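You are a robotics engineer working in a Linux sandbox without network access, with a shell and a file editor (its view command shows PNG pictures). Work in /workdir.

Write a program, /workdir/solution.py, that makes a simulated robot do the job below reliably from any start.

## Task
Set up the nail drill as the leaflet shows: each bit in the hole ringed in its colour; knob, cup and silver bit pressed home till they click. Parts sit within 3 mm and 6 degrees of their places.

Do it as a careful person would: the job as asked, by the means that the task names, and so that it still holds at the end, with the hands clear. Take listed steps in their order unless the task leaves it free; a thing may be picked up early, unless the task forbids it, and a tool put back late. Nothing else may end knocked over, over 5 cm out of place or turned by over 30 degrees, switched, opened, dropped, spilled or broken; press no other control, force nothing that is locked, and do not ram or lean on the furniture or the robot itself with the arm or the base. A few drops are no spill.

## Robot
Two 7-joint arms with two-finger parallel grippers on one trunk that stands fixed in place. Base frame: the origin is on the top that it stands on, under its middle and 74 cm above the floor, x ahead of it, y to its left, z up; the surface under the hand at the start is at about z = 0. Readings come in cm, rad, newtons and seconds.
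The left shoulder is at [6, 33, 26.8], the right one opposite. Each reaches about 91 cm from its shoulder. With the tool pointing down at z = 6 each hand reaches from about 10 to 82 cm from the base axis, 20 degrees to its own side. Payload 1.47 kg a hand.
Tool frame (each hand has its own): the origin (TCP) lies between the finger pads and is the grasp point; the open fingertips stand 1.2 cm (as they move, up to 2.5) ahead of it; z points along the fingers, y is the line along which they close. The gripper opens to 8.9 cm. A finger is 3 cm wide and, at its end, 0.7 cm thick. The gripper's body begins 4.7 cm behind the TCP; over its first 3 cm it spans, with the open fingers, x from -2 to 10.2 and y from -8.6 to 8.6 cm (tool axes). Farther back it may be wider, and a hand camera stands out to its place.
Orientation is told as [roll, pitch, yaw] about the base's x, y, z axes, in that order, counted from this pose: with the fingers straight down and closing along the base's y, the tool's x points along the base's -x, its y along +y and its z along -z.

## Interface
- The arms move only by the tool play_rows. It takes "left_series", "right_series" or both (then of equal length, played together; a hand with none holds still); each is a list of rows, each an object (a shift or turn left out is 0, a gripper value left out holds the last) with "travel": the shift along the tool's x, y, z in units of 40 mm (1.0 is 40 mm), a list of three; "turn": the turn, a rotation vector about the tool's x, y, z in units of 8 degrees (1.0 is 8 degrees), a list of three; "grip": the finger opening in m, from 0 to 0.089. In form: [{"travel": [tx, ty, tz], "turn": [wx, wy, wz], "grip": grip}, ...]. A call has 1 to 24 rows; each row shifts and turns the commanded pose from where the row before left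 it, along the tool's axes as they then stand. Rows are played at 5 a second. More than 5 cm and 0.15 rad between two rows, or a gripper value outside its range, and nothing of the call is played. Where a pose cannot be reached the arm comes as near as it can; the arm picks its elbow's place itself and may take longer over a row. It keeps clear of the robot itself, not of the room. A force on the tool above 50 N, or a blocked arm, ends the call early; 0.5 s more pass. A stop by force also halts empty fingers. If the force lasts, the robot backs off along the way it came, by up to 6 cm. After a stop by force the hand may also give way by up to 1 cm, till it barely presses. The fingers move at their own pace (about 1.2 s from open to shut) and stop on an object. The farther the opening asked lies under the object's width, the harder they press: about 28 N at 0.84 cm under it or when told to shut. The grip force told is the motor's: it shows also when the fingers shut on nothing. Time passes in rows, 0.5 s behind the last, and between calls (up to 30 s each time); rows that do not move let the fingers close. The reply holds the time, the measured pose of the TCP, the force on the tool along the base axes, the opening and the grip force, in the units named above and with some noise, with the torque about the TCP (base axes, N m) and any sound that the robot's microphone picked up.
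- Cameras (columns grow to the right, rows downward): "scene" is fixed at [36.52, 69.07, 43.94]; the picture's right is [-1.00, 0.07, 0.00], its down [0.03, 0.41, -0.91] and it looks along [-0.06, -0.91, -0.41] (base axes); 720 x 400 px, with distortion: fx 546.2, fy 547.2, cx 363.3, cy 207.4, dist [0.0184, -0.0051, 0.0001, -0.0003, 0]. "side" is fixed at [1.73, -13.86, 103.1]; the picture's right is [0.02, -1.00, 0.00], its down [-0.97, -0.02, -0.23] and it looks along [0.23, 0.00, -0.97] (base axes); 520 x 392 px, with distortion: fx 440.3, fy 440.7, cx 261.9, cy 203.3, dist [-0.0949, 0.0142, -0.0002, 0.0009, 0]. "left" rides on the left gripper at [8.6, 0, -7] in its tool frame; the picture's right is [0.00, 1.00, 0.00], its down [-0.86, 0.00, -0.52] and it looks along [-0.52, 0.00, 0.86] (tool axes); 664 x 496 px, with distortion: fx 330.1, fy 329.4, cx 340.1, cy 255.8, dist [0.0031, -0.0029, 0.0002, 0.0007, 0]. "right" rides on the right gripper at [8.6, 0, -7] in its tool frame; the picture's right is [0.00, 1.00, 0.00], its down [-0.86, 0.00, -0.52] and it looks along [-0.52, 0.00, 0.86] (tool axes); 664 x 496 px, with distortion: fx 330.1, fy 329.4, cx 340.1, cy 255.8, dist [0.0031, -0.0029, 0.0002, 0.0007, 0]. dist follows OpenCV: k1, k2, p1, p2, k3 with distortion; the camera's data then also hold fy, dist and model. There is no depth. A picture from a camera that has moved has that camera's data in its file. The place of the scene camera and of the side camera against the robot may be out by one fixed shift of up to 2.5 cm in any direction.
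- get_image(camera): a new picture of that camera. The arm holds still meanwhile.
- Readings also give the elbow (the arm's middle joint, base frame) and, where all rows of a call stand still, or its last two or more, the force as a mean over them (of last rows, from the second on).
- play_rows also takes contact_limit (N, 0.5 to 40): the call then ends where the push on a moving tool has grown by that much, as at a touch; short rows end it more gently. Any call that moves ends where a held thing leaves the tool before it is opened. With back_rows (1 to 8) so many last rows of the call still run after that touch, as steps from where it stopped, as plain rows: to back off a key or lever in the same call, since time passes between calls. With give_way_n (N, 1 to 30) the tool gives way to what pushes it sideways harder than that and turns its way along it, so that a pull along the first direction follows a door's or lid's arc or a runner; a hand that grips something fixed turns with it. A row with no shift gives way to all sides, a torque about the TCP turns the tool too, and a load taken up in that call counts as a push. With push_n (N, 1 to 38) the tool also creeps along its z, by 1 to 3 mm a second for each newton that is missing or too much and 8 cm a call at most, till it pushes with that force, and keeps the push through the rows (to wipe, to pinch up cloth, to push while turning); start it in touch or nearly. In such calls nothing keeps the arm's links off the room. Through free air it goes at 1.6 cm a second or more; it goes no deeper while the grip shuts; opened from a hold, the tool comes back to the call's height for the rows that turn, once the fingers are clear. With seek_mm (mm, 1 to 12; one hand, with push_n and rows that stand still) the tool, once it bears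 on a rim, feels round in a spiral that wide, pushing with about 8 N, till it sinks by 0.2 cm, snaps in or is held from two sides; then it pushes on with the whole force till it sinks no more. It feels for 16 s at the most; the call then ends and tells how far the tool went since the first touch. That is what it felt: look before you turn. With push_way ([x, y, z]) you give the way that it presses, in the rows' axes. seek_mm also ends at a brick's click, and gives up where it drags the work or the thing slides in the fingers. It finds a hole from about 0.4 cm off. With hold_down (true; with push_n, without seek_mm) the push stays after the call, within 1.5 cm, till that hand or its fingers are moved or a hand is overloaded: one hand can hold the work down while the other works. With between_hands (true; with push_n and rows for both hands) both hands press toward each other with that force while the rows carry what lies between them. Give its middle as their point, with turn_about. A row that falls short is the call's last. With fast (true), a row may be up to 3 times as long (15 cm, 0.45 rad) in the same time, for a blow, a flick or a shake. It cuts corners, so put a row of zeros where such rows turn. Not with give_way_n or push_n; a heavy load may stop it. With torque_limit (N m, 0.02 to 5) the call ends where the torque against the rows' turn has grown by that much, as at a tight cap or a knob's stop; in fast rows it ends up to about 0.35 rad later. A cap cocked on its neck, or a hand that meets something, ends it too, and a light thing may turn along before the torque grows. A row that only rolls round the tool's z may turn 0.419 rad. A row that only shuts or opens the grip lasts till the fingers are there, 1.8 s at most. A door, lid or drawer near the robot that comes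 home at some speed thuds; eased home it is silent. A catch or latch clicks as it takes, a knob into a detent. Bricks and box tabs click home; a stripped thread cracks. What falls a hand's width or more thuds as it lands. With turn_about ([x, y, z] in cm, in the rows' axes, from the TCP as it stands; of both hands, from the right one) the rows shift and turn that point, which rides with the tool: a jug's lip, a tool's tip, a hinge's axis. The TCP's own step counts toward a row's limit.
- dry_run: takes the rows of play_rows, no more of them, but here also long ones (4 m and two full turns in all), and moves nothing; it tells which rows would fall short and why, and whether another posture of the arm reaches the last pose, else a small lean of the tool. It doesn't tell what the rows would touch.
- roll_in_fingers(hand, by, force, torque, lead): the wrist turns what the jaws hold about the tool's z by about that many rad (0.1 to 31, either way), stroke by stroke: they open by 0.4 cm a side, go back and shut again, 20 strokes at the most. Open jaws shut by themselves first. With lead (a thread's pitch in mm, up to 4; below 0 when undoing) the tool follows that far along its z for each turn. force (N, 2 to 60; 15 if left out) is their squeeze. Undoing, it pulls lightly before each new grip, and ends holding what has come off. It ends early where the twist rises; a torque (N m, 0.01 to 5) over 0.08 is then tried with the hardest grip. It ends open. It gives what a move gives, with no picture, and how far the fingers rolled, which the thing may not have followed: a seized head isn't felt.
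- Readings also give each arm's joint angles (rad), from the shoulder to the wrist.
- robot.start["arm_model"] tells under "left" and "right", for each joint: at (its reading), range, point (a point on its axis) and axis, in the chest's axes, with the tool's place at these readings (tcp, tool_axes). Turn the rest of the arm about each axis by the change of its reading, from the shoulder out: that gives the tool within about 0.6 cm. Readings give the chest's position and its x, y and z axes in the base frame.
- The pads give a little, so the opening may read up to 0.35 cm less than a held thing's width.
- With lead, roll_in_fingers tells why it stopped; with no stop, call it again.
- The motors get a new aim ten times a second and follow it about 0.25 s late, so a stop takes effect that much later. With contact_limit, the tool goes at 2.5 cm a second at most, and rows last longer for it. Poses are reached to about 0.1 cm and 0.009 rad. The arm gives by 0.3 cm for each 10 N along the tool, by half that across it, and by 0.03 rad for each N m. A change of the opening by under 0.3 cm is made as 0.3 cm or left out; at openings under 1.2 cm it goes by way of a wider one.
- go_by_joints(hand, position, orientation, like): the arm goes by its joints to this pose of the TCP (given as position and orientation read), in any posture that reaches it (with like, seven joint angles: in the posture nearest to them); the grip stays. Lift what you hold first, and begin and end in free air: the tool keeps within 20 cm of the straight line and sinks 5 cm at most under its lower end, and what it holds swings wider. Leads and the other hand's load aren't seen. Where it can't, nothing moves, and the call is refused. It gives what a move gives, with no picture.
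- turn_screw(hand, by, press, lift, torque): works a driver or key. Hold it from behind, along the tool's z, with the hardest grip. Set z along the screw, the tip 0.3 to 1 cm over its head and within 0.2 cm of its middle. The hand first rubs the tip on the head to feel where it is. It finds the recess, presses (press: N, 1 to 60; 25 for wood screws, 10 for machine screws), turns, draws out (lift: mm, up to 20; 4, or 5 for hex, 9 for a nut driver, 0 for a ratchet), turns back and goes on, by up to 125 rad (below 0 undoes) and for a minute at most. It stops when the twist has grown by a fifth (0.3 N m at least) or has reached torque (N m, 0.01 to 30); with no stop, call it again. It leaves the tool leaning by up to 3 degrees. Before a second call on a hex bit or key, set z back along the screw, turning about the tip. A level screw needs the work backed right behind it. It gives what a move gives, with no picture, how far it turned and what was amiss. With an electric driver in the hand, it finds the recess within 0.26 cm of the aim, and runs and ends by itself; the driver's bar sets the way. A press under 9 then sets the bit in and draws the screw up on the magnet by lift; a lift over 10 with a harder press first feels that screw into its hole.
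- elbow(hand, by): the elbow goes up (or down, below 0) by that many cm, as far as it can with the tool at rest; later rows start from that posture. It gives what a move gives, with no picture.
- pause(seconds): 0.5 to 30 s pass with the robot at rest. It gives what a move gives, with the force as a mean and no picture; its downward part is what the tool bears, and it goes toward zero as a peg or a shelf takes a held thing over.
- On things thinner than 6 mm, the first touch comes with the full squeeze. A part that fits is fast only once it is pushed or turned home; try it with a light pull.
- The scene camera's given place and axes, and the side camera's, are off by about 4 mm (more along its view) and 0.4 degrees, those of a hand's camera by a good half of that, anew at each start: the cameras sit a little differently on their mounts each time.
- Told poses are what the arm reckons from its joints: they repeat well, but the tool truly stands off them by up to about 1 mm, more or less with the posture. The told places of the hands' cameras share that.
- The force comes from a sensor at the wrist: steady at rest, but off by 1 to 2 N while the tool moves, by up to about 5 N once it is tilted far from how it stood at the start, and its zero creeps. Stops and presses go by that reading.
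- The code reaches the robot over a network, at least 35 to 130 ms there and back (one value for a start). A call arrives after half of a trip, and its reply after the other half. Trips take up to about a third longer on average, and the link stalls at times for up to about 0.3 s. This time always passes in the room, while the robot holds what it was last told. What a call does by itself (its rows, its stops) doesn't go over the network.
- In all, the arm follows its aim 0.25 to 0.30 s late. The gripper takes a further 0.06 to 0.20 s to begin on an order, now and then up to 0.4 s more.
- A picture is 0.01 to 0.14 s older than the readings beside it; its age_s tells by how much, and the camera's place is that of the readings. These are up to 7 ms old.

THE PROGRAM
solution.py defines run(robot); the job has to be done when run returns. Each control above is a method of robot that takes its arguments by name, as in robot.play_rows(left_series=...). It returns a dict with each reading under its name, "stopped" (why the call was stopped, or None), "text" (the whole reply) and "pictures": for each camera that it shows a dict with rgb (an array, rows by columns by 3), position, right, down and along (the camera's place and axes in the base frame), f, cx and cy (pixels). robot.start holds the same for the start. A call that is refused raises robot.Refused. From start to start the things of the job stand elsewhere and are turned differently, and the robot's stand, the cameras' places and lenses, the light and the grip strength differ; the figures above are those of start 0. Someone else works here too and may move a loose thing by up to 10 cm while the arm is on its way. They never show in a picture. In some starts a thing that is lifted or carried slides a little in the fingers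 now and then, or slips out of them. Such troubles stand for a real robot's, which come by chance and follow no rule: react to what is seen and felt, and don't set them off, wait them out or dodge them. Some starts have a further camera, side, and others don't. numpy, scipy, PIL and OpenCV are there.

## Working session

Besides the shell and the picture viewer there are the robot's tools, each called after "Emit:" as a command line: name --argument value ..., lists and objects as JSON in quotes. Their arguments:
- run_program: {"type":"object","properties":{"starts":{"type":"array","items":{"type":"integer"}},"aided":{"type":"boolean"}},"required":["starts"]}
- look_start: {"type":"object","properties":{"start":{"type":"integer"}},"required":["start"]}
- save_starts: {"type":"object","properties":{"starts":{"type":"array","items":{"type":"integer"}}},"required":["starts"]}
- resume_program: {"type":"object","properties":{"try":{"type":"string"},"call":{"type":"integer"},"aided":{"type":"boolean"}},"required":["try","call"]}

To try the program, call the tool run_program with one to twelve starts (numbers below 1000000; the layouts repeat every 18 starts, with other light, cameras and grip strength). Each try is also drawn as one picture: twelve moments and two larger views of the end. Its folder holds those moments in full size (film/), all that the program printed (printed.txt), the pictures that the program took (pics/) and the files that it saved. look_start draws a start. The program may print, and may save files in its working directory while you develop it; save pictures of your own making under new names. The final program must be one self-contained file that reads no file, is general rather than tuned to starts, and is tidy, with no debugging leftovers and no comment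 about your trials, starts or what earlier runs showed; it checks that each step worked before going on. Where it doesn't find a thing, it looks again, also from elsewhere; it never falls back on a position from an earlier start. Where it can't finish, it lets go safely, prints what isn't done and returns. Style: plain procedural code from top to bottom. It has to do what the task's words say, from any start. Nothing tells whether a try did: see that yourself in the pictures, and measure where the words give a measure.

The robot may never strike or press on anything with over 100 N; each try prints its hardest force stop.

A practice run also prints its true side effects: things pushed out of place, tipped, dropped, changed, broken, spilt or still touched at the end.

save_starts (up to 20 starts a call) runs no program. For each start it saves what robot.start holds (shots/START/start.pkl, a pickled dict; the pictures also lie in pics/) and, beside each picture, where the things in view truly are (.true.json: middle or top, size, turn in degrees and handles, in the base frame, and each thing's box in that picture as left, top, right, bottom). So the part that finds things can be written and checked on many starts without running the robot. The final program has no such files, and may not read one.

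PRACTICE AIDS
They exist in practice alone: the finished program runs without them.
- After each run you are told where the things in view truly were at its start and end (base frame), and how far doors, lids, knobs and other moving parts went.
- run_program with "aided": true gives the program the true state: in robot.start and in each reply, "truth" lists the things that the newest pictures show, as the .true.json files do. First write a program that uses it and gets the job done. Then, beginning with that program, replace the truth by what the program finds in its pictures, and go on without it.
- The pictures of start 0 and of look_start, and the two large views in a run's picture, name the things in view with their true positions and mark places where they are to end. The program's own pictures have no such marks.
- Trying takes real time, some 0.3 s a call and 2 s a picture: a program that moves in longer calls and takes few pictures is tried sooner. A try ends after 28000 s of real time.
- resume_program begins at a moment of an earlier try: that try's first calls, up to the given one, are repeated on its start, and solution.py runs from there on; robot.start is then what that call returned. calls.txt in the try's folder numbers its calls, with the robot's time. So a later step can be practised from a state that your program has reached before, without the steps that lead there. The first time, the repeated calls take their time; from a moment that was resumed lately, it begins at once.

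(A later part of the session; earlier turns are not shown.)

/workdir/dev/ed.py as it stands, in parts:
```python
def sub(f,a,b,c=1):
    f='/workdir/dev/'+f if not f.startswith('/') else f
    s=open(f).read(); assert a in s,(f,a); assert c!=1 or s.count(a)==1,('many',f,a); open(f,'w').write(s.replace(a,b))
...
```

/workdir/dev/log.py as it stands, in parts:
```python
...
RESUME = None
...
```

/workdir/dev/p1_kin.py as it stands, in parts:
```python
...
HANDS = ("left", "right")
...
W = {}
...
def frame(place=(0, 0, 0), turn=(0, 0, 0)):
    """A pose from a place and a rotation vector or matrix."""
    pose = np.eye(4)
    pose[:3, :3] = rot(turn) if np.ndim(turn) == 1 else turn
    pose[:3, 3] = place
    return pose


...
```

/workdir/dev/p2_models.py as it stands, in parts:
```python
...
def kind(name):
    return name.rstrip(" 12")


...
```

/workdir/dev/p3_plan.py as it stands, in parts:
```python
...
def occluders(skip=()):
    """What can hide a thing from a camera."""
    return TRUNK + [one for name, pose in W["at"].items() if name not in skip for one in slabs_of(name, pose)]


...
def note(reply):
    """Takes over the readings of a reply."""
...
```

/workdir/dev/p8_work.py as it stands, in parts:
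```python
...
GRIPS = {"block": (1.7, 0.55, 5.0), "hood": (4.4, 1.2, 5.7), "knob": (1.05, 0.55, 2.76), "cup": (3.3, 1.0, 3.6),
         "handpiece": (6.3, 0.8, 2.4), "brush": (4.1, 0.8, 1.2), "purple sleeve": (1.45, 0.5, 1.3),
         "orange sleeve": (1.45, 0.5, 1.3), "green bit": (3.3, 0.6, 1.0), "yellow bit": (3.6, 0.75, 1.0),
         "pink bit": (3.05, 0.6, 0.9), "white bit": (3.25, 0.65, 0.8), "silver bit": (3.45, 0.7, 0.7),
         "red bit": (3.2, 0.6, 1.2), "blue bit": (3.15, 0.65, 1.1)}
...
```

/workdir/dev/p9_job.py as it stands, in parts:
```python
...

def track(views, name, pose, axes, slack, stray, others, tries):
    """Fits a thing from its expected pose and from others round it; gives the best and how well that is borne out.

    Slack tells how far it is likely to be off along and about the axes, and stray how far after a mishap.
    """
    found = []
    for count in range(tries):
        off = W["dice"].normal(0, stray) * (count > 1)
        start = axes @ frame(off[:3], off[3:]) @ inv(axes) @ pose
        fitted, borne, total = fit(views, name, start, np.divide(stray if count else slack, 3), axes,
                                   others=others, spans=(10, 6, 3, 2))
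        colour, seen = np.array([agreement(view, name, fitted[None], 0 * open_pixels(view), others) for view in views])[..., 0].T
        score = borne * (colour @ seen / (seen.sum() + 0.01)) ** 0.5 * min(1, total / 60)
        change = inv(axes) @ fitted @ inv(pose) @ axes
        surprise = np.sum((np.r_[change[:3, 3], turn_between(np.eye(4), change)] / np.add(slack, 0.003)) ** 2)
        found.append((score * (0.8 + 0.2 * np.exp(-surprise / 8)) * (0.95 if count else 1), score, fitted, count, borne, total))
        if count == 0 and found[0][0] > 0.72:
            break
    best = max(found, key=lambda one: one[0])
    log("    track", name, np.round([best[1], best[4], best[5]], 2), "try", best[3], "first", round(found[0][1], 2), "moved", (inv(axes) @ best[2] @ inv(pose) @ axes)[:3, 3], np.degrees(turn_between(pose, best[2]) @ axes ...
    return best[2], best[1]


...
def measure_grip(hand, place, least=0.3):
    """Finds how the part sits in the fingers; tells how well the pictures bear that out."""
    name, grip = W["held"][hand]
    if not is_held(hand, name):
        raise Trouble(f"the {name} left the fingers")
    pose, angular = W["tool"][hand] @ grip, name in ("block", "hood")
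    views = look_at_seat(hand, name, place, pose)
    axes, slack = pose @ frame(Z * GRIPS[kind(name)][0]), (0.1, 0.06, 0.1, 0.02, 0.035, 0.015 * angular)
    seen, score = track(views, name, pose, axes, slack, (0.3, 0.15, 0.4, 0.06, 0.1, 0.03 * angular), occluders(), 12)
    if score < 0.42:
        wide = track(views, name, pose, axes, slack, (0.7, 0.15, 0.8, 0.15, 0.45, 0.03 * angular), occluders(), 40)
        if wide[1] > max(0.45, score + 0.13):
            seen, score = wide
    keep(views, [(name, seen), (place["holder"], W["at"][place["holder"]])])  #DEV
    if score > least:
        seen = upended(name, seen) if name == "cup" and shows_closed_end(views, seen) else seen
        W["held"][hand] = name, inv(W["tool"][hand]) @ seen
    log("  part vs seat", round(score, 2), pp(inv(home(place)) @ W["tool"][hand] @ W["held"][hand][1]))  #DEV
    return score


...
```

```bash
cd /workdir && cat dev/p7_survey.py dev/p8_work.py
```

```text
# ---------------------------------------------------------------- the survey

GROUND = np.stack(np.meshgrid(np.arange(-12, 100, 2.0), np.arange(-86, 87, 2.0), [0.5]), -1)[:, :, 0]
LOOSE = ["rack", "block", "handpiece", "hood", "cup", "knob", "purple sleeve 1", "purple sleeve 2",
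         "orange sleeve 1", "orange sleeve 2"]


def calibrate(hand, views):
    """Finds how a hand's camera truly sits from where the fingers show at several openings."""
    free = np.ones_like(views[0]["free"])
    free[410:] = 0
    tries = []
    for x in (-0.3, 0, 0.3):
        for y in (-0.2, 0, 0.2):
            camera = shifted(W["told mount"][hand], (x, y, 0))
            sights = [({**view, "camera": camera, "free": free, "other hand": []}, "finger", pose)
                      for view in views for pose in finger_poses(view["width"])]
            motion, borne, _ = align(sights, (0.25, 0.25, 0.3, 0.002, 0.002, 0.002), camera, spans=(8, 6, 4, 3, 2))
            tries.append((borne, inv(motion) @ camera))
    borne, mount = max(tries, key=lambda one: one[0])
    if borne > 0.5:
        W["mount"][hand] = mount
    log("calib", hand, round(borne, 2), (inv(W["told mount"][hand]) @ W["mount"][hand])[:3, 3])  #DEV


def wall(side, distance):
    return slab(frame((distance + 20) * side, Z * np.arctan2(side[1], side[0])), (40, 400, 200))


def find_leaflet(views):
    """The leaflet stands behind the drill's base and faces the same way."""
    dice, base = W["dice"], W["at"]["base"]
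    guess, spread = np.array([[0, 22, 0.0]]), np.array([10, 7, 0.15])
    for _ in range(7):
        tries = np.vstack([guess, guess[dice.integers(len(guess), size=300)] + dice.normal(0, spread, (300, 3))])
        poses = np.array([base @ frame((x, y, 0), Z * yaw) for x, y, yaw in tries])
        scores, seen = np.array([agreement(view, "leaflet", poses, open_pixels(view)) for view in views]).transpose(1, 0, 2)
        score = np.sum(scores * seen, 0) / (seen.sum(0) + 0.2)
        guess, spread = tries[np.argsort(-score)[:10]], 0.6 * spread
    pose, borne, total = fit(views, "leaflet", poses[score.argmax()], ON_TOP, others=occluders(), spans=(10, 6, 4, 3))
    log("leaflet", round(score.max(), 2), round(borne, 2), round(total), pp(pose))  #DEV
    return pose if score.max() > 0.4 and borne > 0.3 else None


def take_stock(views):
    """Notes which parts of the table the pictures show sharply; the wall stands at its edge behind the leaflet."""
    for view in views:
        pixels = project(view, GROUND)
        shown = sample(open_pixels(view), pixels) > 0.99
        distance = np.linalg.norm(GROUND - view["camera"][:3, 3], axis=2)
        W["unseen"] *= np.where(shown, np.clip(distance / 70, 0, 1) ** 3, 1)
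        W["table"] |= ndimage.binary_opening(shown & (sample(likeness(view, "table"), pixels) > 0.7), np.ones((3, 3)))
    back = max((X, Y, -Y), key=lambda side: side @ W["at"]["base"][:3, 1])
    edge = np.max(GROUND[W["table"]] @ back, initial=0)
    W["walls"] = [wall(back, max(edge, apply(W["at"]["leaflet"], (0, 15, 0)) @ back))]


def place_at(name, pose):
    """Notes where a thing stands; what sits in or on it goes along."""
    if name in W["at"]:
        for part, holder in W["in"].items():
            if holder == name and part in W["at"]:
                place_at(part, pose @ inv(W["at"][name]) @ W["at"][part])
    W["at"][name] = pose


def found_at(name, pose, holder=None):
    """Notes where a thing was seen, and what bears it."""
    place_at(name, spun_like(name, pose, W["at"].get(name, pose)))
    W["in"].pop(name, None)
    if holder:
        W["in"][name] = holder
    if name == "handpiece" and is_on_rest(pose):
        W["at"]["rest"] = rest_under(pose)


def identify(names, fresh):
    """Looks for the things that are not yet known in the newest pictures."""
    for name in names:
        pose = None if name in W["at"] else search(W["views"], name, fresh)
        if pose is not None:
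            log("found", name, round(max(one[0] for one in W["found"]), 2), pp(pose))  #DEV
            found_at(name, pose)


def look_over(hand, eyes, target, extra=0.0):
    """Takes a picture of the target from the handiest of several places; tells whether one was in reach."""
    tools = np.concatenate([viewpoints(hand, eye, target) for eye in eyes])
    if not stand_at(hand, tools, np.repeat(extra + np.zeros(len(eyes)), 12)):
        return False
    W["views"] = W["views"][-7:] + [look(hand)]
    return True


def find_station():
    """Finds the drill's base and the leaflet from high up, where nothing on the table can be in the way."""
    W["walls"] = [slab(frame((60, 0, 0)), (80, 300, 28)), wall(X, 70)]
    W["walls"] += [wall(SIDE[hand] * Y, 47) for hand in HANDS if SIDE[hand] * W["tool"][hand][1, 3] < 37]
    for hand in HANDS:
        move(hand, (shifted(W["tool"][hand], Z * max(1, 40 - W["tool"][hand][2, 3])), 4))
        views = [look(hand)]
        for width in (5, 2):
            set_width(hand, width)
            views.append(look(hand))
        set_width(hand, OPEN)
        calibrate(hand, views)
    order = sorted(HANDS, key=lambda hand: SIDE[hand] * W["tool"][hand][1, 3])
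    for count, (eye, target) in enumerate((((33, 20, 48), (33, 16, 0)), ((40, 16, 48), (52, 14, 0)),
                                           ((36, 30, 46), (42, 38, 0)), ((26, 14, 46), (26, 4, 0)))):
        for hand in order:
            look_over(hand, [np.multiply(eye, (1, SIDE[hand], 1))], np.multiply(target, (1, SIDE[hand], 1)))
        if count and W["views"]:
            W["at"].clear()
            identify(["base"], len(W["views"]))
            leaflet = find_leaflet(W["views"]) if W["at"] else None
            if leaflet is not None:
                W["at"]["leaflet"] = leaflet
                return take_stock(W["views"])
    raise Trouble("the drill's base and the leaflet were not found")


def hunt(names, near, spread):
    """Looks at the parts of the table that have not been seen sharply, until the things are found."""
    for count in range(20):
        if count in (0, 5, 12) and "rack" in W["at"] and (set(names) & set(RACKED)) - set(W["at"]):
            if count or gaps(near * (1, 1, 0), slabs_of("rack", W["at"]["rack"])) < 3:
                inspect_rack({0: 0.3, 5: -0.7, 12: 0.7}[count])
        missing = [name for name in names if name not in W["at"]]
        if not missing:
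            return
        if count == 10:
            W["last seen"].update(dict.fromkeys(missing, near))
        slabs = obstacles()
        chance = W["unseen"] * (gaps(GROUND, slabs) > 0.5) * within_reach(GROUND) * np.where(W["table"], 1, 0.5)
        chance = chance / (1 + (np.linalg.norm(GROUND[..., :2] - near[:2], axis=2) / spread) ** 4)
        target = GROUND.reshape(-1, 3)[(ndimage.gaussian_filter(chance, 3) * chance ** 0.3).argmax()]
        patch = np.linalg.norm(GROUND - target, axis=2) < 12
        eyes = target + np.array([(x, y, z) for x in (-13, 0, 13) for y in (-13, 0, 13) for z in (27, 36)])
        gain = np.array([chance[patch] @ ~blocked(GROUND[patch], eye, slabs).any(1) for eye in eyes])
        log("hunt", missing, target)  #DEV
        for hand in sorted(HANDS, key=lambda hand: -SIDE[hand] * target[1]):
            if not W["held"].get(hand):
                park(other_hand(hand))
                if look_over(hand, eyes, target, 4 * (1 - gain / (gain.max() + 1e-12)) + 0.05 * eyes[:, 2]):
                    take_stock(W["views"][-1:])
                    identify(missing, 1)
                    break
        W["unseen"][np.linalg.norm(GROUND - target, axis=2) < 7] *= 0.3


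def find_parking(hand):
    """Takes a hand up and out to its own side, where it will wait whenever it is idle."""
    spots = np.multiply([(22, 50, 38), (28, 42, 40), (30, 35, 42), (32, 28, 44)], (1, SIDE[hand], 1))
    tools = np.array([frame(spot, rot(Z * yaw) @ TOOL_DOWN) for spot in spots for yaw in np.arange(8) * np.pi / 4])
    if not stand_at(hand, tools, np.repeat(np.arange(len(spots)), 8)):
        raise Trouble(f"the {hand} arm cannot get out of the way")
    W["park"][hand] = W["q"][hand]


def idle_posture(hand, work):
    """How an arm waits while the other works at a place; if that is by its column, its shoulder turns away."""
    q = W["park"][hand]
    turned_away = np.array([1.9, 0, max(-2.8, q[0] + q[2] - 1.9), 1.1, 0, 2.1, q[6]])
    near = np.linalg.norm((work - W["arm"][hand]["point"][0])[:2]) < 19
    return turned_away if near and gaps(robot_balls(hand, turned_away)[0], W["walls"]).min() > 8 else q


def park(hand, work=np.zeros(3)):
    """Takes an idle arm out of the way; the other one gives room if need be."""
    goal, other = idle_posture(hand, work), other_hand(hand)
    if arm_room(hand, goal, TRUNK)[0] < 2 or route(hand, goal) is None:
        travel(other, W["park"][other])
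    travel(hand, goal)


def look_closely(target, sides, distance):
    """A picture of a place from one of the given sides, by whichever hand gets there."""
    eyes = [target + distance * unit(side + Z * rise) for rise in (1.3, 2.5) for side in sides]
    for hand in sorted(HANDS, key=lambda hand: -SIDE[hand] * target[1]):
        if not W["held"].get(hand):
            park(other_hand(hand))
            extra = [9 * blocked([target], eye, occluders(), -1).any() + 0.1 * eye[2] for eye in eyes]
            if look_over(hand, eyes, target, np.array(extra)):
                return True
    return False


def inspect_rack(slant=0.0):
    """Looks at the rack from both its sides and notes what stands in it."""
    views = []
    for side in (1, -1):
        rack = W["at"]["rack"]
        if look_closely(apply(rack, Z * 3), [side * rack[:3, 1] + slant * rack[:3, 0]], 24):
            views.append(W["views"][-1])
            pose = search(views, "rack", near=rack[:3, 3], radius=11)
            if pose is not None:
                found_at("rack", pose)
            take_stock(views[-1:])
    for name in RACKED:
        pose = None if name in W["at"] else search_rack(views or W["views"], name)
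        if pose is not None:
            found_at(name, pose, "rack")


def survey():
    """Finds every part."""
    find_station()
    for hand in HANDS:
        find_parking(hand)
    identify(LOOSE, len(W["views"]))
    hunt(["rack"], W["at"]["base"][:3, 3], 40)
    if "rack" in W["at"]:
        inspect_rack()
    identify(LOOSE, 2)
    identify(RACKED, len(W["views"]))
    hunt(LOOSE + RACKED, W["at"]["base"][:3, 3], 40)


# ---------------------------------------------------------------- choosing a grip

# Where each part is held: the height on it, how far the fingertips reach past that, and its width there.
GRIPS = {"block": (1.7, 0.55, 5.0), "hood": (4.4, 1.2, 5.7), "knob": (1.05, 0.55, 2.76), "cup": (3.3, 1.0, 3.6),
         "handpiece": (6.3, 0.8, 2.4), "brush": (4.1, 0.8, 1.2), "purple sleeve": (1.45, 0.5, 1.3),
         "orange sleeve": (1.45, 0.5, 1.3), "green bit": (3.3, 0.6, 1.0), "yellow bit": (3.6, 0.75, 1.0),
         "pink bit": (3.05, 0.6, 0.9), "white bit": (3.25, 0.65, 0.8), "silver bit": (3.45, 0.7, 0.7),
         "red bit": (3.2, 0.6, 1.2), "blue bit": (3.15, 0.65, 1.1)}
PAD, GAPE, LET_GO = 3.1, 1.6, 0.7


def seat(holder, spot, mouth, depth, hole=True, click=False):
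    """Where a part belongs: in a hole of its holder or over a peg, whose mouth is at the given height."""
    return dict(holder=holder, foot=frame((*spot, mouth - depth)), depth=depth, hole=hole, click=click)


def home(place):
    return W["at"][place["holder"]] @ place["foot"]


def spins(name, count=16):
    """The turns about its own axis that leave a part the same."""
    count = {"block": 1, "hood": 2}.get(name, count)
    return np.array([frame(turn=Z * 2 * np.pi * i / count) for i in range(count)])


def spun_like(name, pose, like):
    """The same placing of a part, turned about its axis to be as near as can be to another."""
    turn = inv(pose) @ like
    angle = np.arctan2(turn[1, 0] - turn[0, 1], turn[0, 0] + turn[1, 1])
    step = {"base": 2 * np.pi, "block": 2 * np.pi, "hood": np.pi, "rack": np.pi}.get(name, 1e-6)
    return pose @ frame(turn=Z * step * np.round(angle / step))


def is_lying(pose):
    return abs(pose[2, 2]) < 0.7


def lowest_point(name, pose):
    return apply(pose, model(name)["edge"])[:, 2].min()


def ways_to_hold(name, pose):
    """Tool poses in a part's own frame, what each costs, and the poses of the part that they may be applied to."""
    height, deep, width = GRIPS[kind(name)]
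    holds, costs = [], []

    def add(height, tilt, along, deep, flip, cost):
        slant = frame(Z * height, Y * (np.pi - tilt))
        holds.append(slant @ frame((-along, 0, deep - fingertip(width)), Z * flip))
        costs.append(cost)

    if pose[2, 2] > 0.7:
        for tilt in np.radians([0, -15, 15, -30, 30, -45]):
            for flip in (0, np.pi) if name == "block" else (0,):
                add(height, tilt, 0, deep, flip, 4 * abs(tilt))
    if pose[2, 2] < -0.7:
        for tilt in np.radians([135, 225]):
            add(0.3 * height, tilt, 0, 0.5 * deep, 0, 1)
    if holds:
        return np.array(holds), np.array(costs), pose @ spins(name)
    pose = axis_frame(pose[:3, 3], pose[:3, 2])
    above = apply(pose, Z * height)[2] - lowest_point(name, pose) - (0.3 if width > 2 else 0.05)
    deep = min(deep, 0.65 * above)
    for lean in np.radians([-45, -30, -18, -8, 8, 16, 24, 32, 40, 48, 56]):
        sine = abs(np.sin(lean))
        inset = (above + 0.33 * (sine + np.cos(lean) - 1) - deep * np.cos(lean)) / sine
        along, tilt = np.sign(lean) * (min(inset, 2.2) - PAD / 2), np.arccos(pose[2, 2]) - lean
        for flip in (0, np.pi) if inset > 0.4 else ():
            add(height, tilt, along, deep, flip, 0.5 * (flip == 0))
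            if lean < -0.2 and not name.endswith("bit"):
                add(height / 3, tilt, along, deep, flip, 2)
            if inset > 1.1 and width < 2:
                add(height, tilt, np.sign(lean) * (0.6 - PAD / 2), deep, flip, 1.5)
    return np.array(holds), np.array(costs), pose[None]


def best_paths(hand, paths, width, slabs, extra, work=np.zeros(3)):
    """The cost, the path and the first posture of the best path in each row; those that have failed cost more."""
    cost = hand_costs(paths.reshape(-1, *paths.shape[2:]), width, slabs).reshape(paths.shape[:2]) + extra
    for tool in W["failed"][hand]:
        off = np.linalg.norm((paths[:, :, 1] - tool)[..., :3, :] * (1, 1, 1, 0.15), axis=(2, 3))
        cost += 3 * np.exp(-(off / 0.6) ** 2)
    q, fits = np.zeros((*cost.shape, 7)), np.isfinite(cost)
    if fits.any():
        strain, q[fits] = postures(hand, paths[fits], slabs, idle_posture(other_hand(hand), work))
        cost[fits] += strain
    rows, best = np.arange(len(cost)), cost.argmin(1)
    return cost[rows, best], paths[rows, best], q[rows, best]


def pick_paths(poses, holds):
    """For each hold and each pose of a part: the tool above it, and at it. From a lying part's foot it comes aslant."""
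    tools = poses[None] @ holds[:, None]
    rise = Z if poses[0, 2, 2] < 0.7 else poses[0, :3, 2]
    aslant = (holds[:, 2, 2] > 0.4)[:, None, None] & is_lying(poses[0])
    return np.stack([shifted(tools, 4.5 * np.where(aslant, -tools[..., :3, 2], rise)), tools], 2)


def short_by(name, holds, place):
    """How far short of its seat a part has to be let go, for the fingers to stay clear."""
    corners = [(x, 0, fingertip(GRIPS[kind(name)][2]) - 0.33) for x in (0.33 - PAD / 2, PAD / 2 - 0.33)]
    lowest = apply(holds, corners)[..., 2].min(1) - 0.33
    return np.maximum(0, place["depth"] * place["hole"] + 0.25 - lowest)


def plan_placing(hand, name, holds, place):
    """For each hold, the best way down to the seat: cost, tool poses and first posture."""
    short = short_by(name, holds, place)
    heights = np.c_[0 * short + place["depth"] + (5.5 if name == "hood" else 4.5), short]
    paths = shifted(np.repeat((home(place) @ spins(name)[None] @ holds[:, None])[:, :, None], 2, 2),
                    heights[:, None, :, None] * home(place)[:3, 2])
    extra = np.where(short > place["depth"] - 0.45, np.inf, 2 * short)
    watcher = unit((W["arm"][other_hand(hand)]["point"][0] - home(place)[:3, 3])[:2])
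    askew = 1 - np.abs(paths[:, :, 0, :2, 1] @ watcher)
    eyes, mouth = (paths[:, :, 1] @ W["mount"][hand])[..., :3, 3], apply(home(place), Z * (place["depth"] + 0.4))
    blind = blocked(eyes.reshape(-1, 3), mouth, occluders((name,))).any(1).reshape(askew.shape)
    return best_paths(hand, paths, GRIPS[kind(name)][2] + LET_GO, obstacles((name,)), extra[:, None] + askew + blind)


def plan_fetch(name, pose, place):
    """The hand, the hold and the opening with which a part can both be taken and be brought to its seat."""
    holds, costs, poses = ways_to_hold(name, pose)
    ways, width, slabs, plans = pick_paths(poses, holds), GRIPS[kind(name)][2], obstacles((name,)), []
    shut = hand_gaps(ways[:, :, 1].reshape(-1, 4, 4), width, slabs)[1].reshape(ways.shape[:2])
    costs = costs[:, None] + np.where(shut > 0.03, 0, np.inf)
    for opening in (width + GAPE, width + GAPE / 2):
        for hand in HANDS:
            cost, paths, q = best_paths(hand, ways, opening, slabs, costs + 1.5 * (opening < width + GAPE), pose[:3, 3])
            fits = np.isfinite(cost)
            if place and fits.any():
                cost[fits] += plan_placing(hand, name, holds[fits], place)[0]
            best = cost.argmin()
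            plans.append(dict(cost=cost[best], hand=hand, hold=holds[best], path=paths[best], q=q[best], opening=opening))
        if min(plan["cost"] for plan in plans) < 5 or gaps(middle_of(name, pose), slabs) > 6:
            break
    return min(plans, key=lambda plan: plan["cost"])


def plan_aside(hand, name, place):
    """The way down to a bare spot of the table where the held part can be left and then be taken for its seat."""
    hold, slabs, dice = inv(W["held"][hand][1]), obstacles((name,)), W["dice"]
    room = gaps(GROUND, slabs) - model(name)["reach"]
    bare = ndimage.binary_erosion(W["table"], iterations=2 + int(model(name)["reach"] / 2)) & (room > 4)
    liking = np.minimum(room, 14) - 0.3 * np.linalg.norm(GROUND - (35, 0, 0), axis=2) + dice.normal(0, 3, room.shape)
    spots = GROUND[bare][np.argsort(-liking[bare])[:8]] * (1, 1, 0)
    rests = {is_lying(rest): rest for rest in resting_poses(name)[::-1] if lowest_point(name, rest) < 0.1 and rest[2, 2] > -0.7}
    rest = min((rest @ roll for rest in rests.values() for roll in spins(name, 72)), key=lambda rest: (rest @ hold)[2, 2])
    rest = rest if (rest @ hold)[2, 2] < -0.45 else np.eye(4)
    poses = np.array([frame(spot, Z * yaw) @ rest for spot in spots for yaw in np.arange(8) * np.pi / 4])
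    plans = []
    if len(poses):
        balls = hand_balls(GRIPS[kind(name)][2] + LET_GO)
        tools = shifted(poses @ hold, Z * np.clip(np.max(balls[:, 3] - apply(rest @ hold, balls[:, :3])[:, 2]), 0.15, 0.6))
        paths = np.stack([shifted(tools, 4.5 * Z), tools], 1)[:, None]
        cost, paths, q = best_paths(hand, paths, GRIPS[kind(name)][2] + LET_GO, slabs, 0)
        for i in np.argsort(cost + dice.random(len(cost)))[:min(12, np.isfinite(cost).sum())]:
            plans.append(dict(cost=cost[i] + plan_fetch(name, poses[i], place)["cost"], path=paths[i], q=q[i]))
            if plans[-1]["cost"] < 4:
                break
    return min(plans, key=lambda plan: plan["cost"], default=dict(cost=np.inf))
```

```bash
cd /workdir && cat dev/log.py dev/build.sh dev/lg.sh dev/seg.sh dev/res.sh dev/ed.py; cat dev/t35.py dev/t47.py
```

```text
# ================================================================ development only
import pickle as _pickle, time as _time, traceback as _tb
_LOG = open("log.txt", "a", buffering=1)
_T0 = _time.time()
_N = [0]
np.set_printoptions(precision=2, suppress=True, linewidth=200)


def log(*a):
    print(f"[{_N[0]:4d} {W.get('clock', 0):6.1f} {_time.time() - _T0:5.0f} cpu{_time.process_time():4.0f}]", *a, file=_LOG)


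def pp(p):
    return f"{p[:3, 3].round(2)} z{p[:3, 2].round(3)} yaw{np.degrees(yaw_of(p)):.1f}"


class _Spy:
    def __init__(self, robot):
        self.r, self.start, self.Refused = robot, robot.start, robot.Refused

    def __getattr__(self, name):
        def call(**k):
            _N[0] += 1
            try:
                r = getattr(self.r, name)(**k)
            except self.Refused as e:
                _N[0] -= 1
                log("   REFUSED", name, str(e)[:200], np.round(k.get("like", 0), 2))
                raise
            W["clock"] = r.get("clock", W.get("clock", 0))
            if "truth" in r:
                W["truth"] = r["truth"]
            if name in ("play_rows", "go_by_joints"):
                h = k.get("hand") or ("left" if "left_series" in k else "right")
                o = {a: b for a, b in k.items() if a not in ("hand", "left_series", "right_series", "position", "orientation", "like")}
                n = len(k.get(h + "_series", []))
                extra = [l for l in r["text"].split("\n") if any(w in l.lower() for w in ("sound", "click", "thud", "short", "left the", "slid", "heard", "seek", "touch"))]
                dq = f" dq{np.abs(np.subtract(k['like'], r[h + '_joint angles'])).max():.2f} q{np.round(r[h + '_joint angles'], 1)}" if "like" in k else ""
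                log("   ", name[:4], h[0], n, o or "", r[h + "_position"], "F", r[h + "_contact_force"], "w", r[h + "_width"], "g", r[h + "_gripper_force"], dq,
                    "STOP " + str(r["stopped"])[:90] if r["stopped"] else "", [e[:200] for e in extra] or "")
            elif name == "dry_run":
                log("    dry", r["text"][:200])
            return r
        return call


_look = look


def look(hand):
    v = _look(hand)
    v["id"] = _N[0]
    d = {k: x for k, x in v.items() if k in ("hand", "rgb", "tool", "camera", "focal", "centre", "dist", "width", "q", "id", "other hand")}
    d["at"], d["held"], d["mount"], d["truth"] = dict(W["at"]), dict(W["held"]), dict(W["mount"]), W.get("truth")
    d["rgb"] = cv2.imencode(".png", d["rgb"])[1]
    _pickle.dump(d, open(f"v{_N[0]:04d}.pkl", "wb"))
    log("    look", hand, pp(v["tool"]))
    return v


_begin = begin


def begin(robot):
    _begin(_Spy(robot))


def keep(views, items):
    """Saves crops with the fitted outlines."""
    ims = []
    for v in views:
        n, p = items[0]
        u = project(v, apply(p, model(n)["skin"]))
        c, h = (u.min(0) + u.max(0)) / 2, max(60, np.ptp(u, axis=0).max() * 0.75)
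        s = 200 / h
        M = np.array([[s, 0, 200 - s * c[0]], [0, s, 200 - s * c[1]]])
        im = cv2.warpAffine((255 * (v["rgb"][:, :, ::-1] / 255.) ** 0.7).astype(np.uint8), M, (400, 400), flags=cv2.INTER_CUBIC)
        for k, (n, p) in enumerate(items):
            loc, st = contours(v, n, p, occluders((n,)))
            for e in project(v, apply(p, loc)) @ M[:, :2].T + M[:, 2]:
                cv2.circle(im, (int(e[0] * 16), int(e[1] * 16)), 12, (0, 255, 0) if k == 0 else (0, 200, 255), -1, cv2.LINE_AA, 4)
        ims.append(im)
    im = np.hstack(ims)
    cv2.putText(im, f"{_N[0]} {items[0][0]}", (4, 14), 0, 0.5, (0, 0, 255), 1)
    cv2.imwrite(f"k{_N[0]:04d}.jpg", im)


RESUME = None


def checkpoint():
    d = {k: v for k, v in W.items() if k not in ("robot", "views", "models", "found")}
    _pickle.dump(d, open(f"c{_N[0]:04d}.pkl", "wb"))
    log("checkpoint")


def resumed(robot):
    if RESUME:
        W.update(_pickle.load(open(RESUME, "rb")), robot=_Spy(robot), views=[])
        _N[0] = int(RESUME[-8:-4])
        W.setdefault("refused", {h: [] for h in HANDS})
        W.setdefault("clicks", 0), W.setdefault("faults", []), W.setdefault("mistaken", [])
        note(robot.start)
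    return RESUME


def said(reply):
    return [l[:400] for l in reply["text"].split("\n") if l and not l.startswith(("left_", "right_", "chest", "clock"))]
#!/bin/bash
cd /workdir; cat dev/p[0-9]_*.py dev/log.py $1 > solution.py; python -m pyflakes solution.py 2>/dev/null; python -c "import ast;ast.parse(open('solution.py').read())"
#!/bin/bash
# lg.sh run [pattern]  : the essentials of a log
grep -E "${2:-PLACED|TROUBLE|GAVE|inserted|press|Error|line [0-9]|aside|REFUSED|STOP.*(50|block|left the)}" /workdir/runs/$1/log.txt | sed -E 's/^\[ *([0-9]+)[^]]*\] */\1 /' | cut -c1-${3:-170}
#!/bin/bash
# seg.sh RUN lo hi [exclude] [width]
awk -v lo=$2 -v hi=$3 '{s=$0; sub(/^\[ */,"",s); n=s+0; if(n>=lo&&n<=hi)print}' /workdir/runs/$1/log.txt | grep -vE "${4:-go_b|look|checkp|view shifts|track (block|base|cup|handp)}" | sed -E "s/'push_way[^}]*//; s/^\[ *([0-9]+)[^]]*\] */\1 /; s/stopped in row ([0-9]+).*/row \1/; s/\[.(left|right) joints allow[^]]*\]//; s/'contact_limit'/cl/" | cut -c1-${5:-200}
#!/bin/bash
# res.sh rundir call
cd /workdir; dev/build.sh; printf "RESUME = '/workdir/runs/$1/c%04d.pkl'\n" $2 >> solution.py; ls runs/$1/c$(printf %04d $2).pkl
def sub(f,a,b,c=1):
    f='/workdir/dev/'+f if not f.startswith('/') else f
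    s=open(f).read(); assert a in s,(f,a); assert c!=1 or s.count(a)==1,('many',f,a); open(f,'w').write(s.replace(a,b))
def cut(f,a,b,new):
    """replace from the start of a up to the start of b"""
    f='/workdir/dev/'+f if not f.startswith('/') else f; s=open(f).read(); i=s.index(a); j=s.index(b,i+1) if b else len(s); open(f,'w').write(s[:i]+new+s[j:])
exec(open('/workdir/dev/fake.py').read())
for d in sys.argv[1:]:
    L=int(d.split('start')[1])%18; setup(L)
    load(sorted(glob.glob(f'/workdir/runs/{d}/c0*.pkl'))[0]); W['refused']={h:[] for h in HANDS}
    print(d,end=' '); brief(list(SEATS2.items())); print(W['faults'])
__name__='x'
exec(open('/workdir/dev/t30.py').read())
# blue bit: first held pair of every run, with old and new freedom
ims=[]
for d in sorted(glob.glob('/workdir/runs/019*')+glob.glob('/workdir/runs/020*')):
    r=os.path.basename(d); setup(int(d.split('start')[1])); cnt=0
    ids=[int(f[-8:-4]) for f in sorted(glob.glob(d+'/k*.jpg'))]
    for i in ids:
        a,b=loadv(f'{d}/v{i-1:04d}.pkl'),loadv(f'{d}/v{i:04d}.pkl')
        if not a['held'] or list(a['held'].values())[0][0]!='blue bit': continue
        cnt+=1
        if cnt>2: break
        a,b=prepare(a),prepare(b); hand,name=stage(a,b); W['walls']=[wall(X,200)]
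        if cnt==1: grip=a['held'][hand][1]
        pose=W['tool'][hand]@grip; views=look_at_seat(hand,name,seats[name],pose)
        axes=pose@frame(Z*3.15)
        p,s=track(views,name,pose,axes,(0.1,0.06,0.1,0.02,0.035,0),(0.3,0.15,0.4,0.06,0.1,0),occluders(),12)
        p2,s2=track(views,name,pose,axes,(0.1,0.06,0.1,0.12,0.12,0),(0.1,0.05,0.1,0.2,0.15,0),occluders(),30)
        t=lambda p:np.degrees(turn_between(pose,p)@axes[:3,:3])[:2].round(0)
        print(r[-7:],i,'old %.2f'%s,t(p),'new %.2f'%s2,t(p2),'truth',truth_err(a,name,p2)[1].round(0) if truth_err(a,name,p2) else '')
        if np.linalg.norm((p-p2)[:3,3])>0.1:
            for v in views:
                c=project(v,middle_of(name,p2)); h=scale_at(v,p2[:3,3])*2.4
                ims+= [overlay(v,[(name,q)],centre=c,h=h,size=300,gam=0.55) for q in (p,p2)]
sheet(ims,4)
```

```bash
cd /workdir && cat > /tmp/e.py <<'EOF'
exec(open('/workdir/dev/ed.py').read())
sub('p9_job.py','''    axes, slack = pose @ frame(Z * GRIPS[kind(name)][0]), (0.1, 0.06, 0.1, 0.02, 0.035, 0.015 * angular)
    seen, score = track(views, name, pose, axes, slack, (0.3, 0.15, 0.4, 0.06, 0.1, 0.03 * angular), occluders(), 12)
''','''    axes, slack = pose @ frame(Z * GRIPS[kind(name)][0]), (0.1, 0.06, 0.1, 0.02, 0.035, 0.015 * angular)
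    if name == "blue bit":
        slack = (0.1, 0.06, 0.1, 0.12, 0.12, 0)
        seen, score = track(views, name, pose, axes, slack, (0.1, 0.05, 0.1, 0.2, 0.15, 0), occluders(), 30, enough=0.85)
    else:
        seen, score = track(views, name, pose, axes, slack, (0.3, 0.15, 0.4, 0.06, 0.1, 0.03 * angular), occluders(), 12)
''')
sub('p9_job.py','def track(views, name, pose, axes, slack, stray, others, tries):','def track(views, name, pose, axes, slack, stray, others, tries, enough=0.72):')
sub('p9_job.py','if count == 0 and found[0][0] > 0.72:','if count == 0 and found[0][0] > enough:')
sub('log.py','''        note(robot.start)
    return RESUME''','''        W.setdefault("failed", {h: [] for h in HANDS})
        note(robot.start)
    return RESUME''')
EOF
python /tmp/e.py; dev/seg.sh 020_start8 120 175 "" 170 | head -90
```

```text
121 recheck blue bit 0.59 [24.72 10.32  0.13] z[-0.69  0.71  0.13] yaw70.5 -> [20.45 10.62  0.13] z[0.66 0.74 0.13] yaw138.0
121 plan blue bit right 2.9 2.7 [-2.06  0.    4.39] z[ 0.57  0.   -0.82] yaw180.0
126 recheck blue bit 0.66 [20.45 10.62  0.13] z[0.66 0.74 0.13] yaw41.3 -> [20.36 10.33  0.13] z[0.7  0.7  0.13] yaw135.0
127 play r 1  [23.27, 13.21, 6.09] F [0.1, 0.4, 0.0] w 2.73 g 0.0   
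128 play r 15 {cl: 5} [23.26, 13.24, 2.78] F [0.2, -0.1, 1.0] w 2.73 g 0.3  STOP row 14
128 pick landing [0.01 0.03 0.04]
129 play r 1  [23.17, 13.27, 2.78] F [0.3, 0.1, 0.4] w 1.08 g 28.3   
130 play r 6  [23.12, 13.23, 7.27] F [0.3, -0.1, 0.2] w 1.08 g 27.6   
132 watch cost 1.5 of 1.3
134 track blue bit [  0.54   0.87 325.91] try 1 first 0.49 moved [ 0.14 -0.03 -0.08] [ 0.64 -0.55 -0.  ]
134 part vs seat 0.54 [-0.08  0.04  6.17] z[ 0.01 -0.01  1.  ] yaw89.7
135 play r 1  [28.96, -5.47, 14.55] F [0.1, -0.1, 0.2] w 1.08 g 28.1   
136 play r 7 {cl: 6} [28.98, -5.39, 11.44] F [0.1, -0.1, 0.3] w 1.08 g 27.8   
138 track blue bit [  0.61   0.87 295.2 ] try 0 first 0.61 moved [ 0.01 -0.01 -0.01] [-0.13 -0.13  0.  ]
138 part vs seat 0.61 [-0.   -0.02  2.38] z[-0.   -0.01  1.  ] yaw89.8
139 play r 19 {cl: 7} [29.02, -5.37, 9.1] F [-0.1, -0.2, 1.2] w 1.08 g 27.7  STOP row 19
139 inserted to 0.02 short 0.04 of 1.5 [-0.03 -0.02  0.02] z[0. 0. 1.] yaw89.8
141 track blue bit [  0.62   0.93 160.87] try 0 first 0.62 moved [ 0.02  0.03 -0.03] [ 0.24 -0.12  0.  ]
141 part vs seat 0.62 [-0.07  0.    0.01] z[0.01 0.   1.  ] yaw89.8
142 play r 1  [29.0, -5.46, 9.09] F [0.3, 0.0, 0.4] w 1.84 g 0.0   
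143 play r 1  [29.02, -5.45, 10.48] F [0.2, -0.1, 0.3] w 1.84 g 0.1   
144 play r 3  [29.01, -5.49, 13.58] F [0.1, -0.1, 0.6] w 1.84 g 0.1   
146 track blue bit [  0.73   0.91 200.7 ] try 0 first 0.73 moved [-0.1   0.02  0.03] [-0.54 -0.75 -0.  ]
146 PLACED blue bit 0.73 [-0.   -0.08  0.03] z[-0.01 -0.01  1.  ] yaw89.8
146 plan green bit right 0.2 2.6 [-0.    0.    5.21] z[ 0.  0. -1.] yaw180.0
148 play r 1  [29.0, -5.46, 13.57] F [0.1, -0.1, 0.2] w 2.65 g 0.1   
150 review rack [0.59] [6.77] [35.43 16.32 -0.06] z[0. 0. 1.] yaw-86.2 -> [35.48 16.41 -0.08] z[0. 0. 1.] yaw-86.0
150 rack green bit [0.67]
150 recheck green bit 0.67 [35.57 14.81  0.51] z[ 0.03 -0.04  1.  ] yaw-86.0 -> [35.66 14.81  0.52] z[-0.   -0.02  1.  ] yaw-86.0
151 play r 1  [35.74, 14.53, 9.27] F [0.3, 0.1, 0.4] w 2.65 g 0.1   
152 play r 9 {cl: 5} [35.52, 14.77, 5.68] F [0.3, 0.2, 0.5] w 2.65 g 0.1   
152 pick landing [-0.12  0.08 -0.05]
153 play r 1  [35.52, 14.77, 5.68] F [0.2, 0.1, 0.5] w 1.0 g 27.8   
154 play r 6  [35.52, 14.69, 10.18] F [0.0, -0.2, -0.2] w 1.0 g 27.7   
157 watch cost 6.3 of 4.3
159 track green bit [  0.53   0.81 166.53] try 0 first 0.53 moved [-0.02 -0.02 -0.03] [ 0.15 -0.34  0.  ]
159 part vs seat 0.53 [-0.03  0.15  6.1 ] z[-0.01  0.    1.  ] yaw-44.7
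160 play r 1  [34.08, -5.47, 15.15] F [0.1, -0.1, 0.4] w 1.0 g 27.8   
161 play r 7 {cl: 6} [34.01, -5.54, 11.87] F [0.1, -0.1, 0.5] w 1.0 g 28.0   
163 track green bit [  0.6    0.92 164.11] try 1 first 0.47 moved [ 0.14 -0.02 -0.18] [-0.24 -0.53  0.  ]
163 part vs seat 0.6 [ 0.15 -0.18  2.09] z[-0.    0.01  1.  ] yaw-44.8
164 play r 1 {cl: 6} [34.16, -5.34, 12.1] F [-0.1, 0.0, 0.5] w 1.0 g 28.2   
166 track green bit [  0.6    0.91 163.57] try 0 first 0.6 moved [ 0.02  0.02 -0.02] [ 0.22 -0.28 -0.  ]
166 part vs seat 0.6 [-0.02 -0.04  2.3 ] z[-0.01  0.01  1.  ] yaw-44.8
167 play r 18 {cl: 7} [34.22, -5.33, 9.98] F [0.0, -0.3, 1.1] w 1.0 g 27.1  STOP row 18
167 inserted to 0.18 short 0.0 of 1.5 [-0.05  0.08  0.18] z[-0. -0.  1.] yaw-44.8
169 track green bit [ 0.49  0.82 85.11] try 0 first 0.49 moved [-0.02 -0.01 -0.02] [-0.07  0.08  0.  ]
169 part vs seat 0.49 [-0.11  0.07  0.15] z[-0. -0.  1.] yaw-44.5
170 play r 1  [34.21, -5.4, 9.96] F [0.1, 0.1, 0.4] w 1.67 g 0.1   
171 play r 1  [34.14, -5.41, 11.31] F [0.1, -0.1, 0.4] w 1.67 g 0.1   
172 play r 3  [34.18, -5.38, 14.5] F [0.2, -0.1, 0.4] w 1.67 g 0.1   
174 track green bit [  0.73   0.88 177.02] try 0 first 0.73 moved [ 0.06 -0.01  0.03] [ 0.22  0.7  -0.  ]
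174 PLACED green bit 0.73 [ 0.03 -0.03  0.03] z[ 0.01 -0.01  1.  ] yaw-44.5
174 plan yellow bit right 0.3 2.6 [-0.    0.    5.36] z[ 0.  0. -1.] yaw180.0
```

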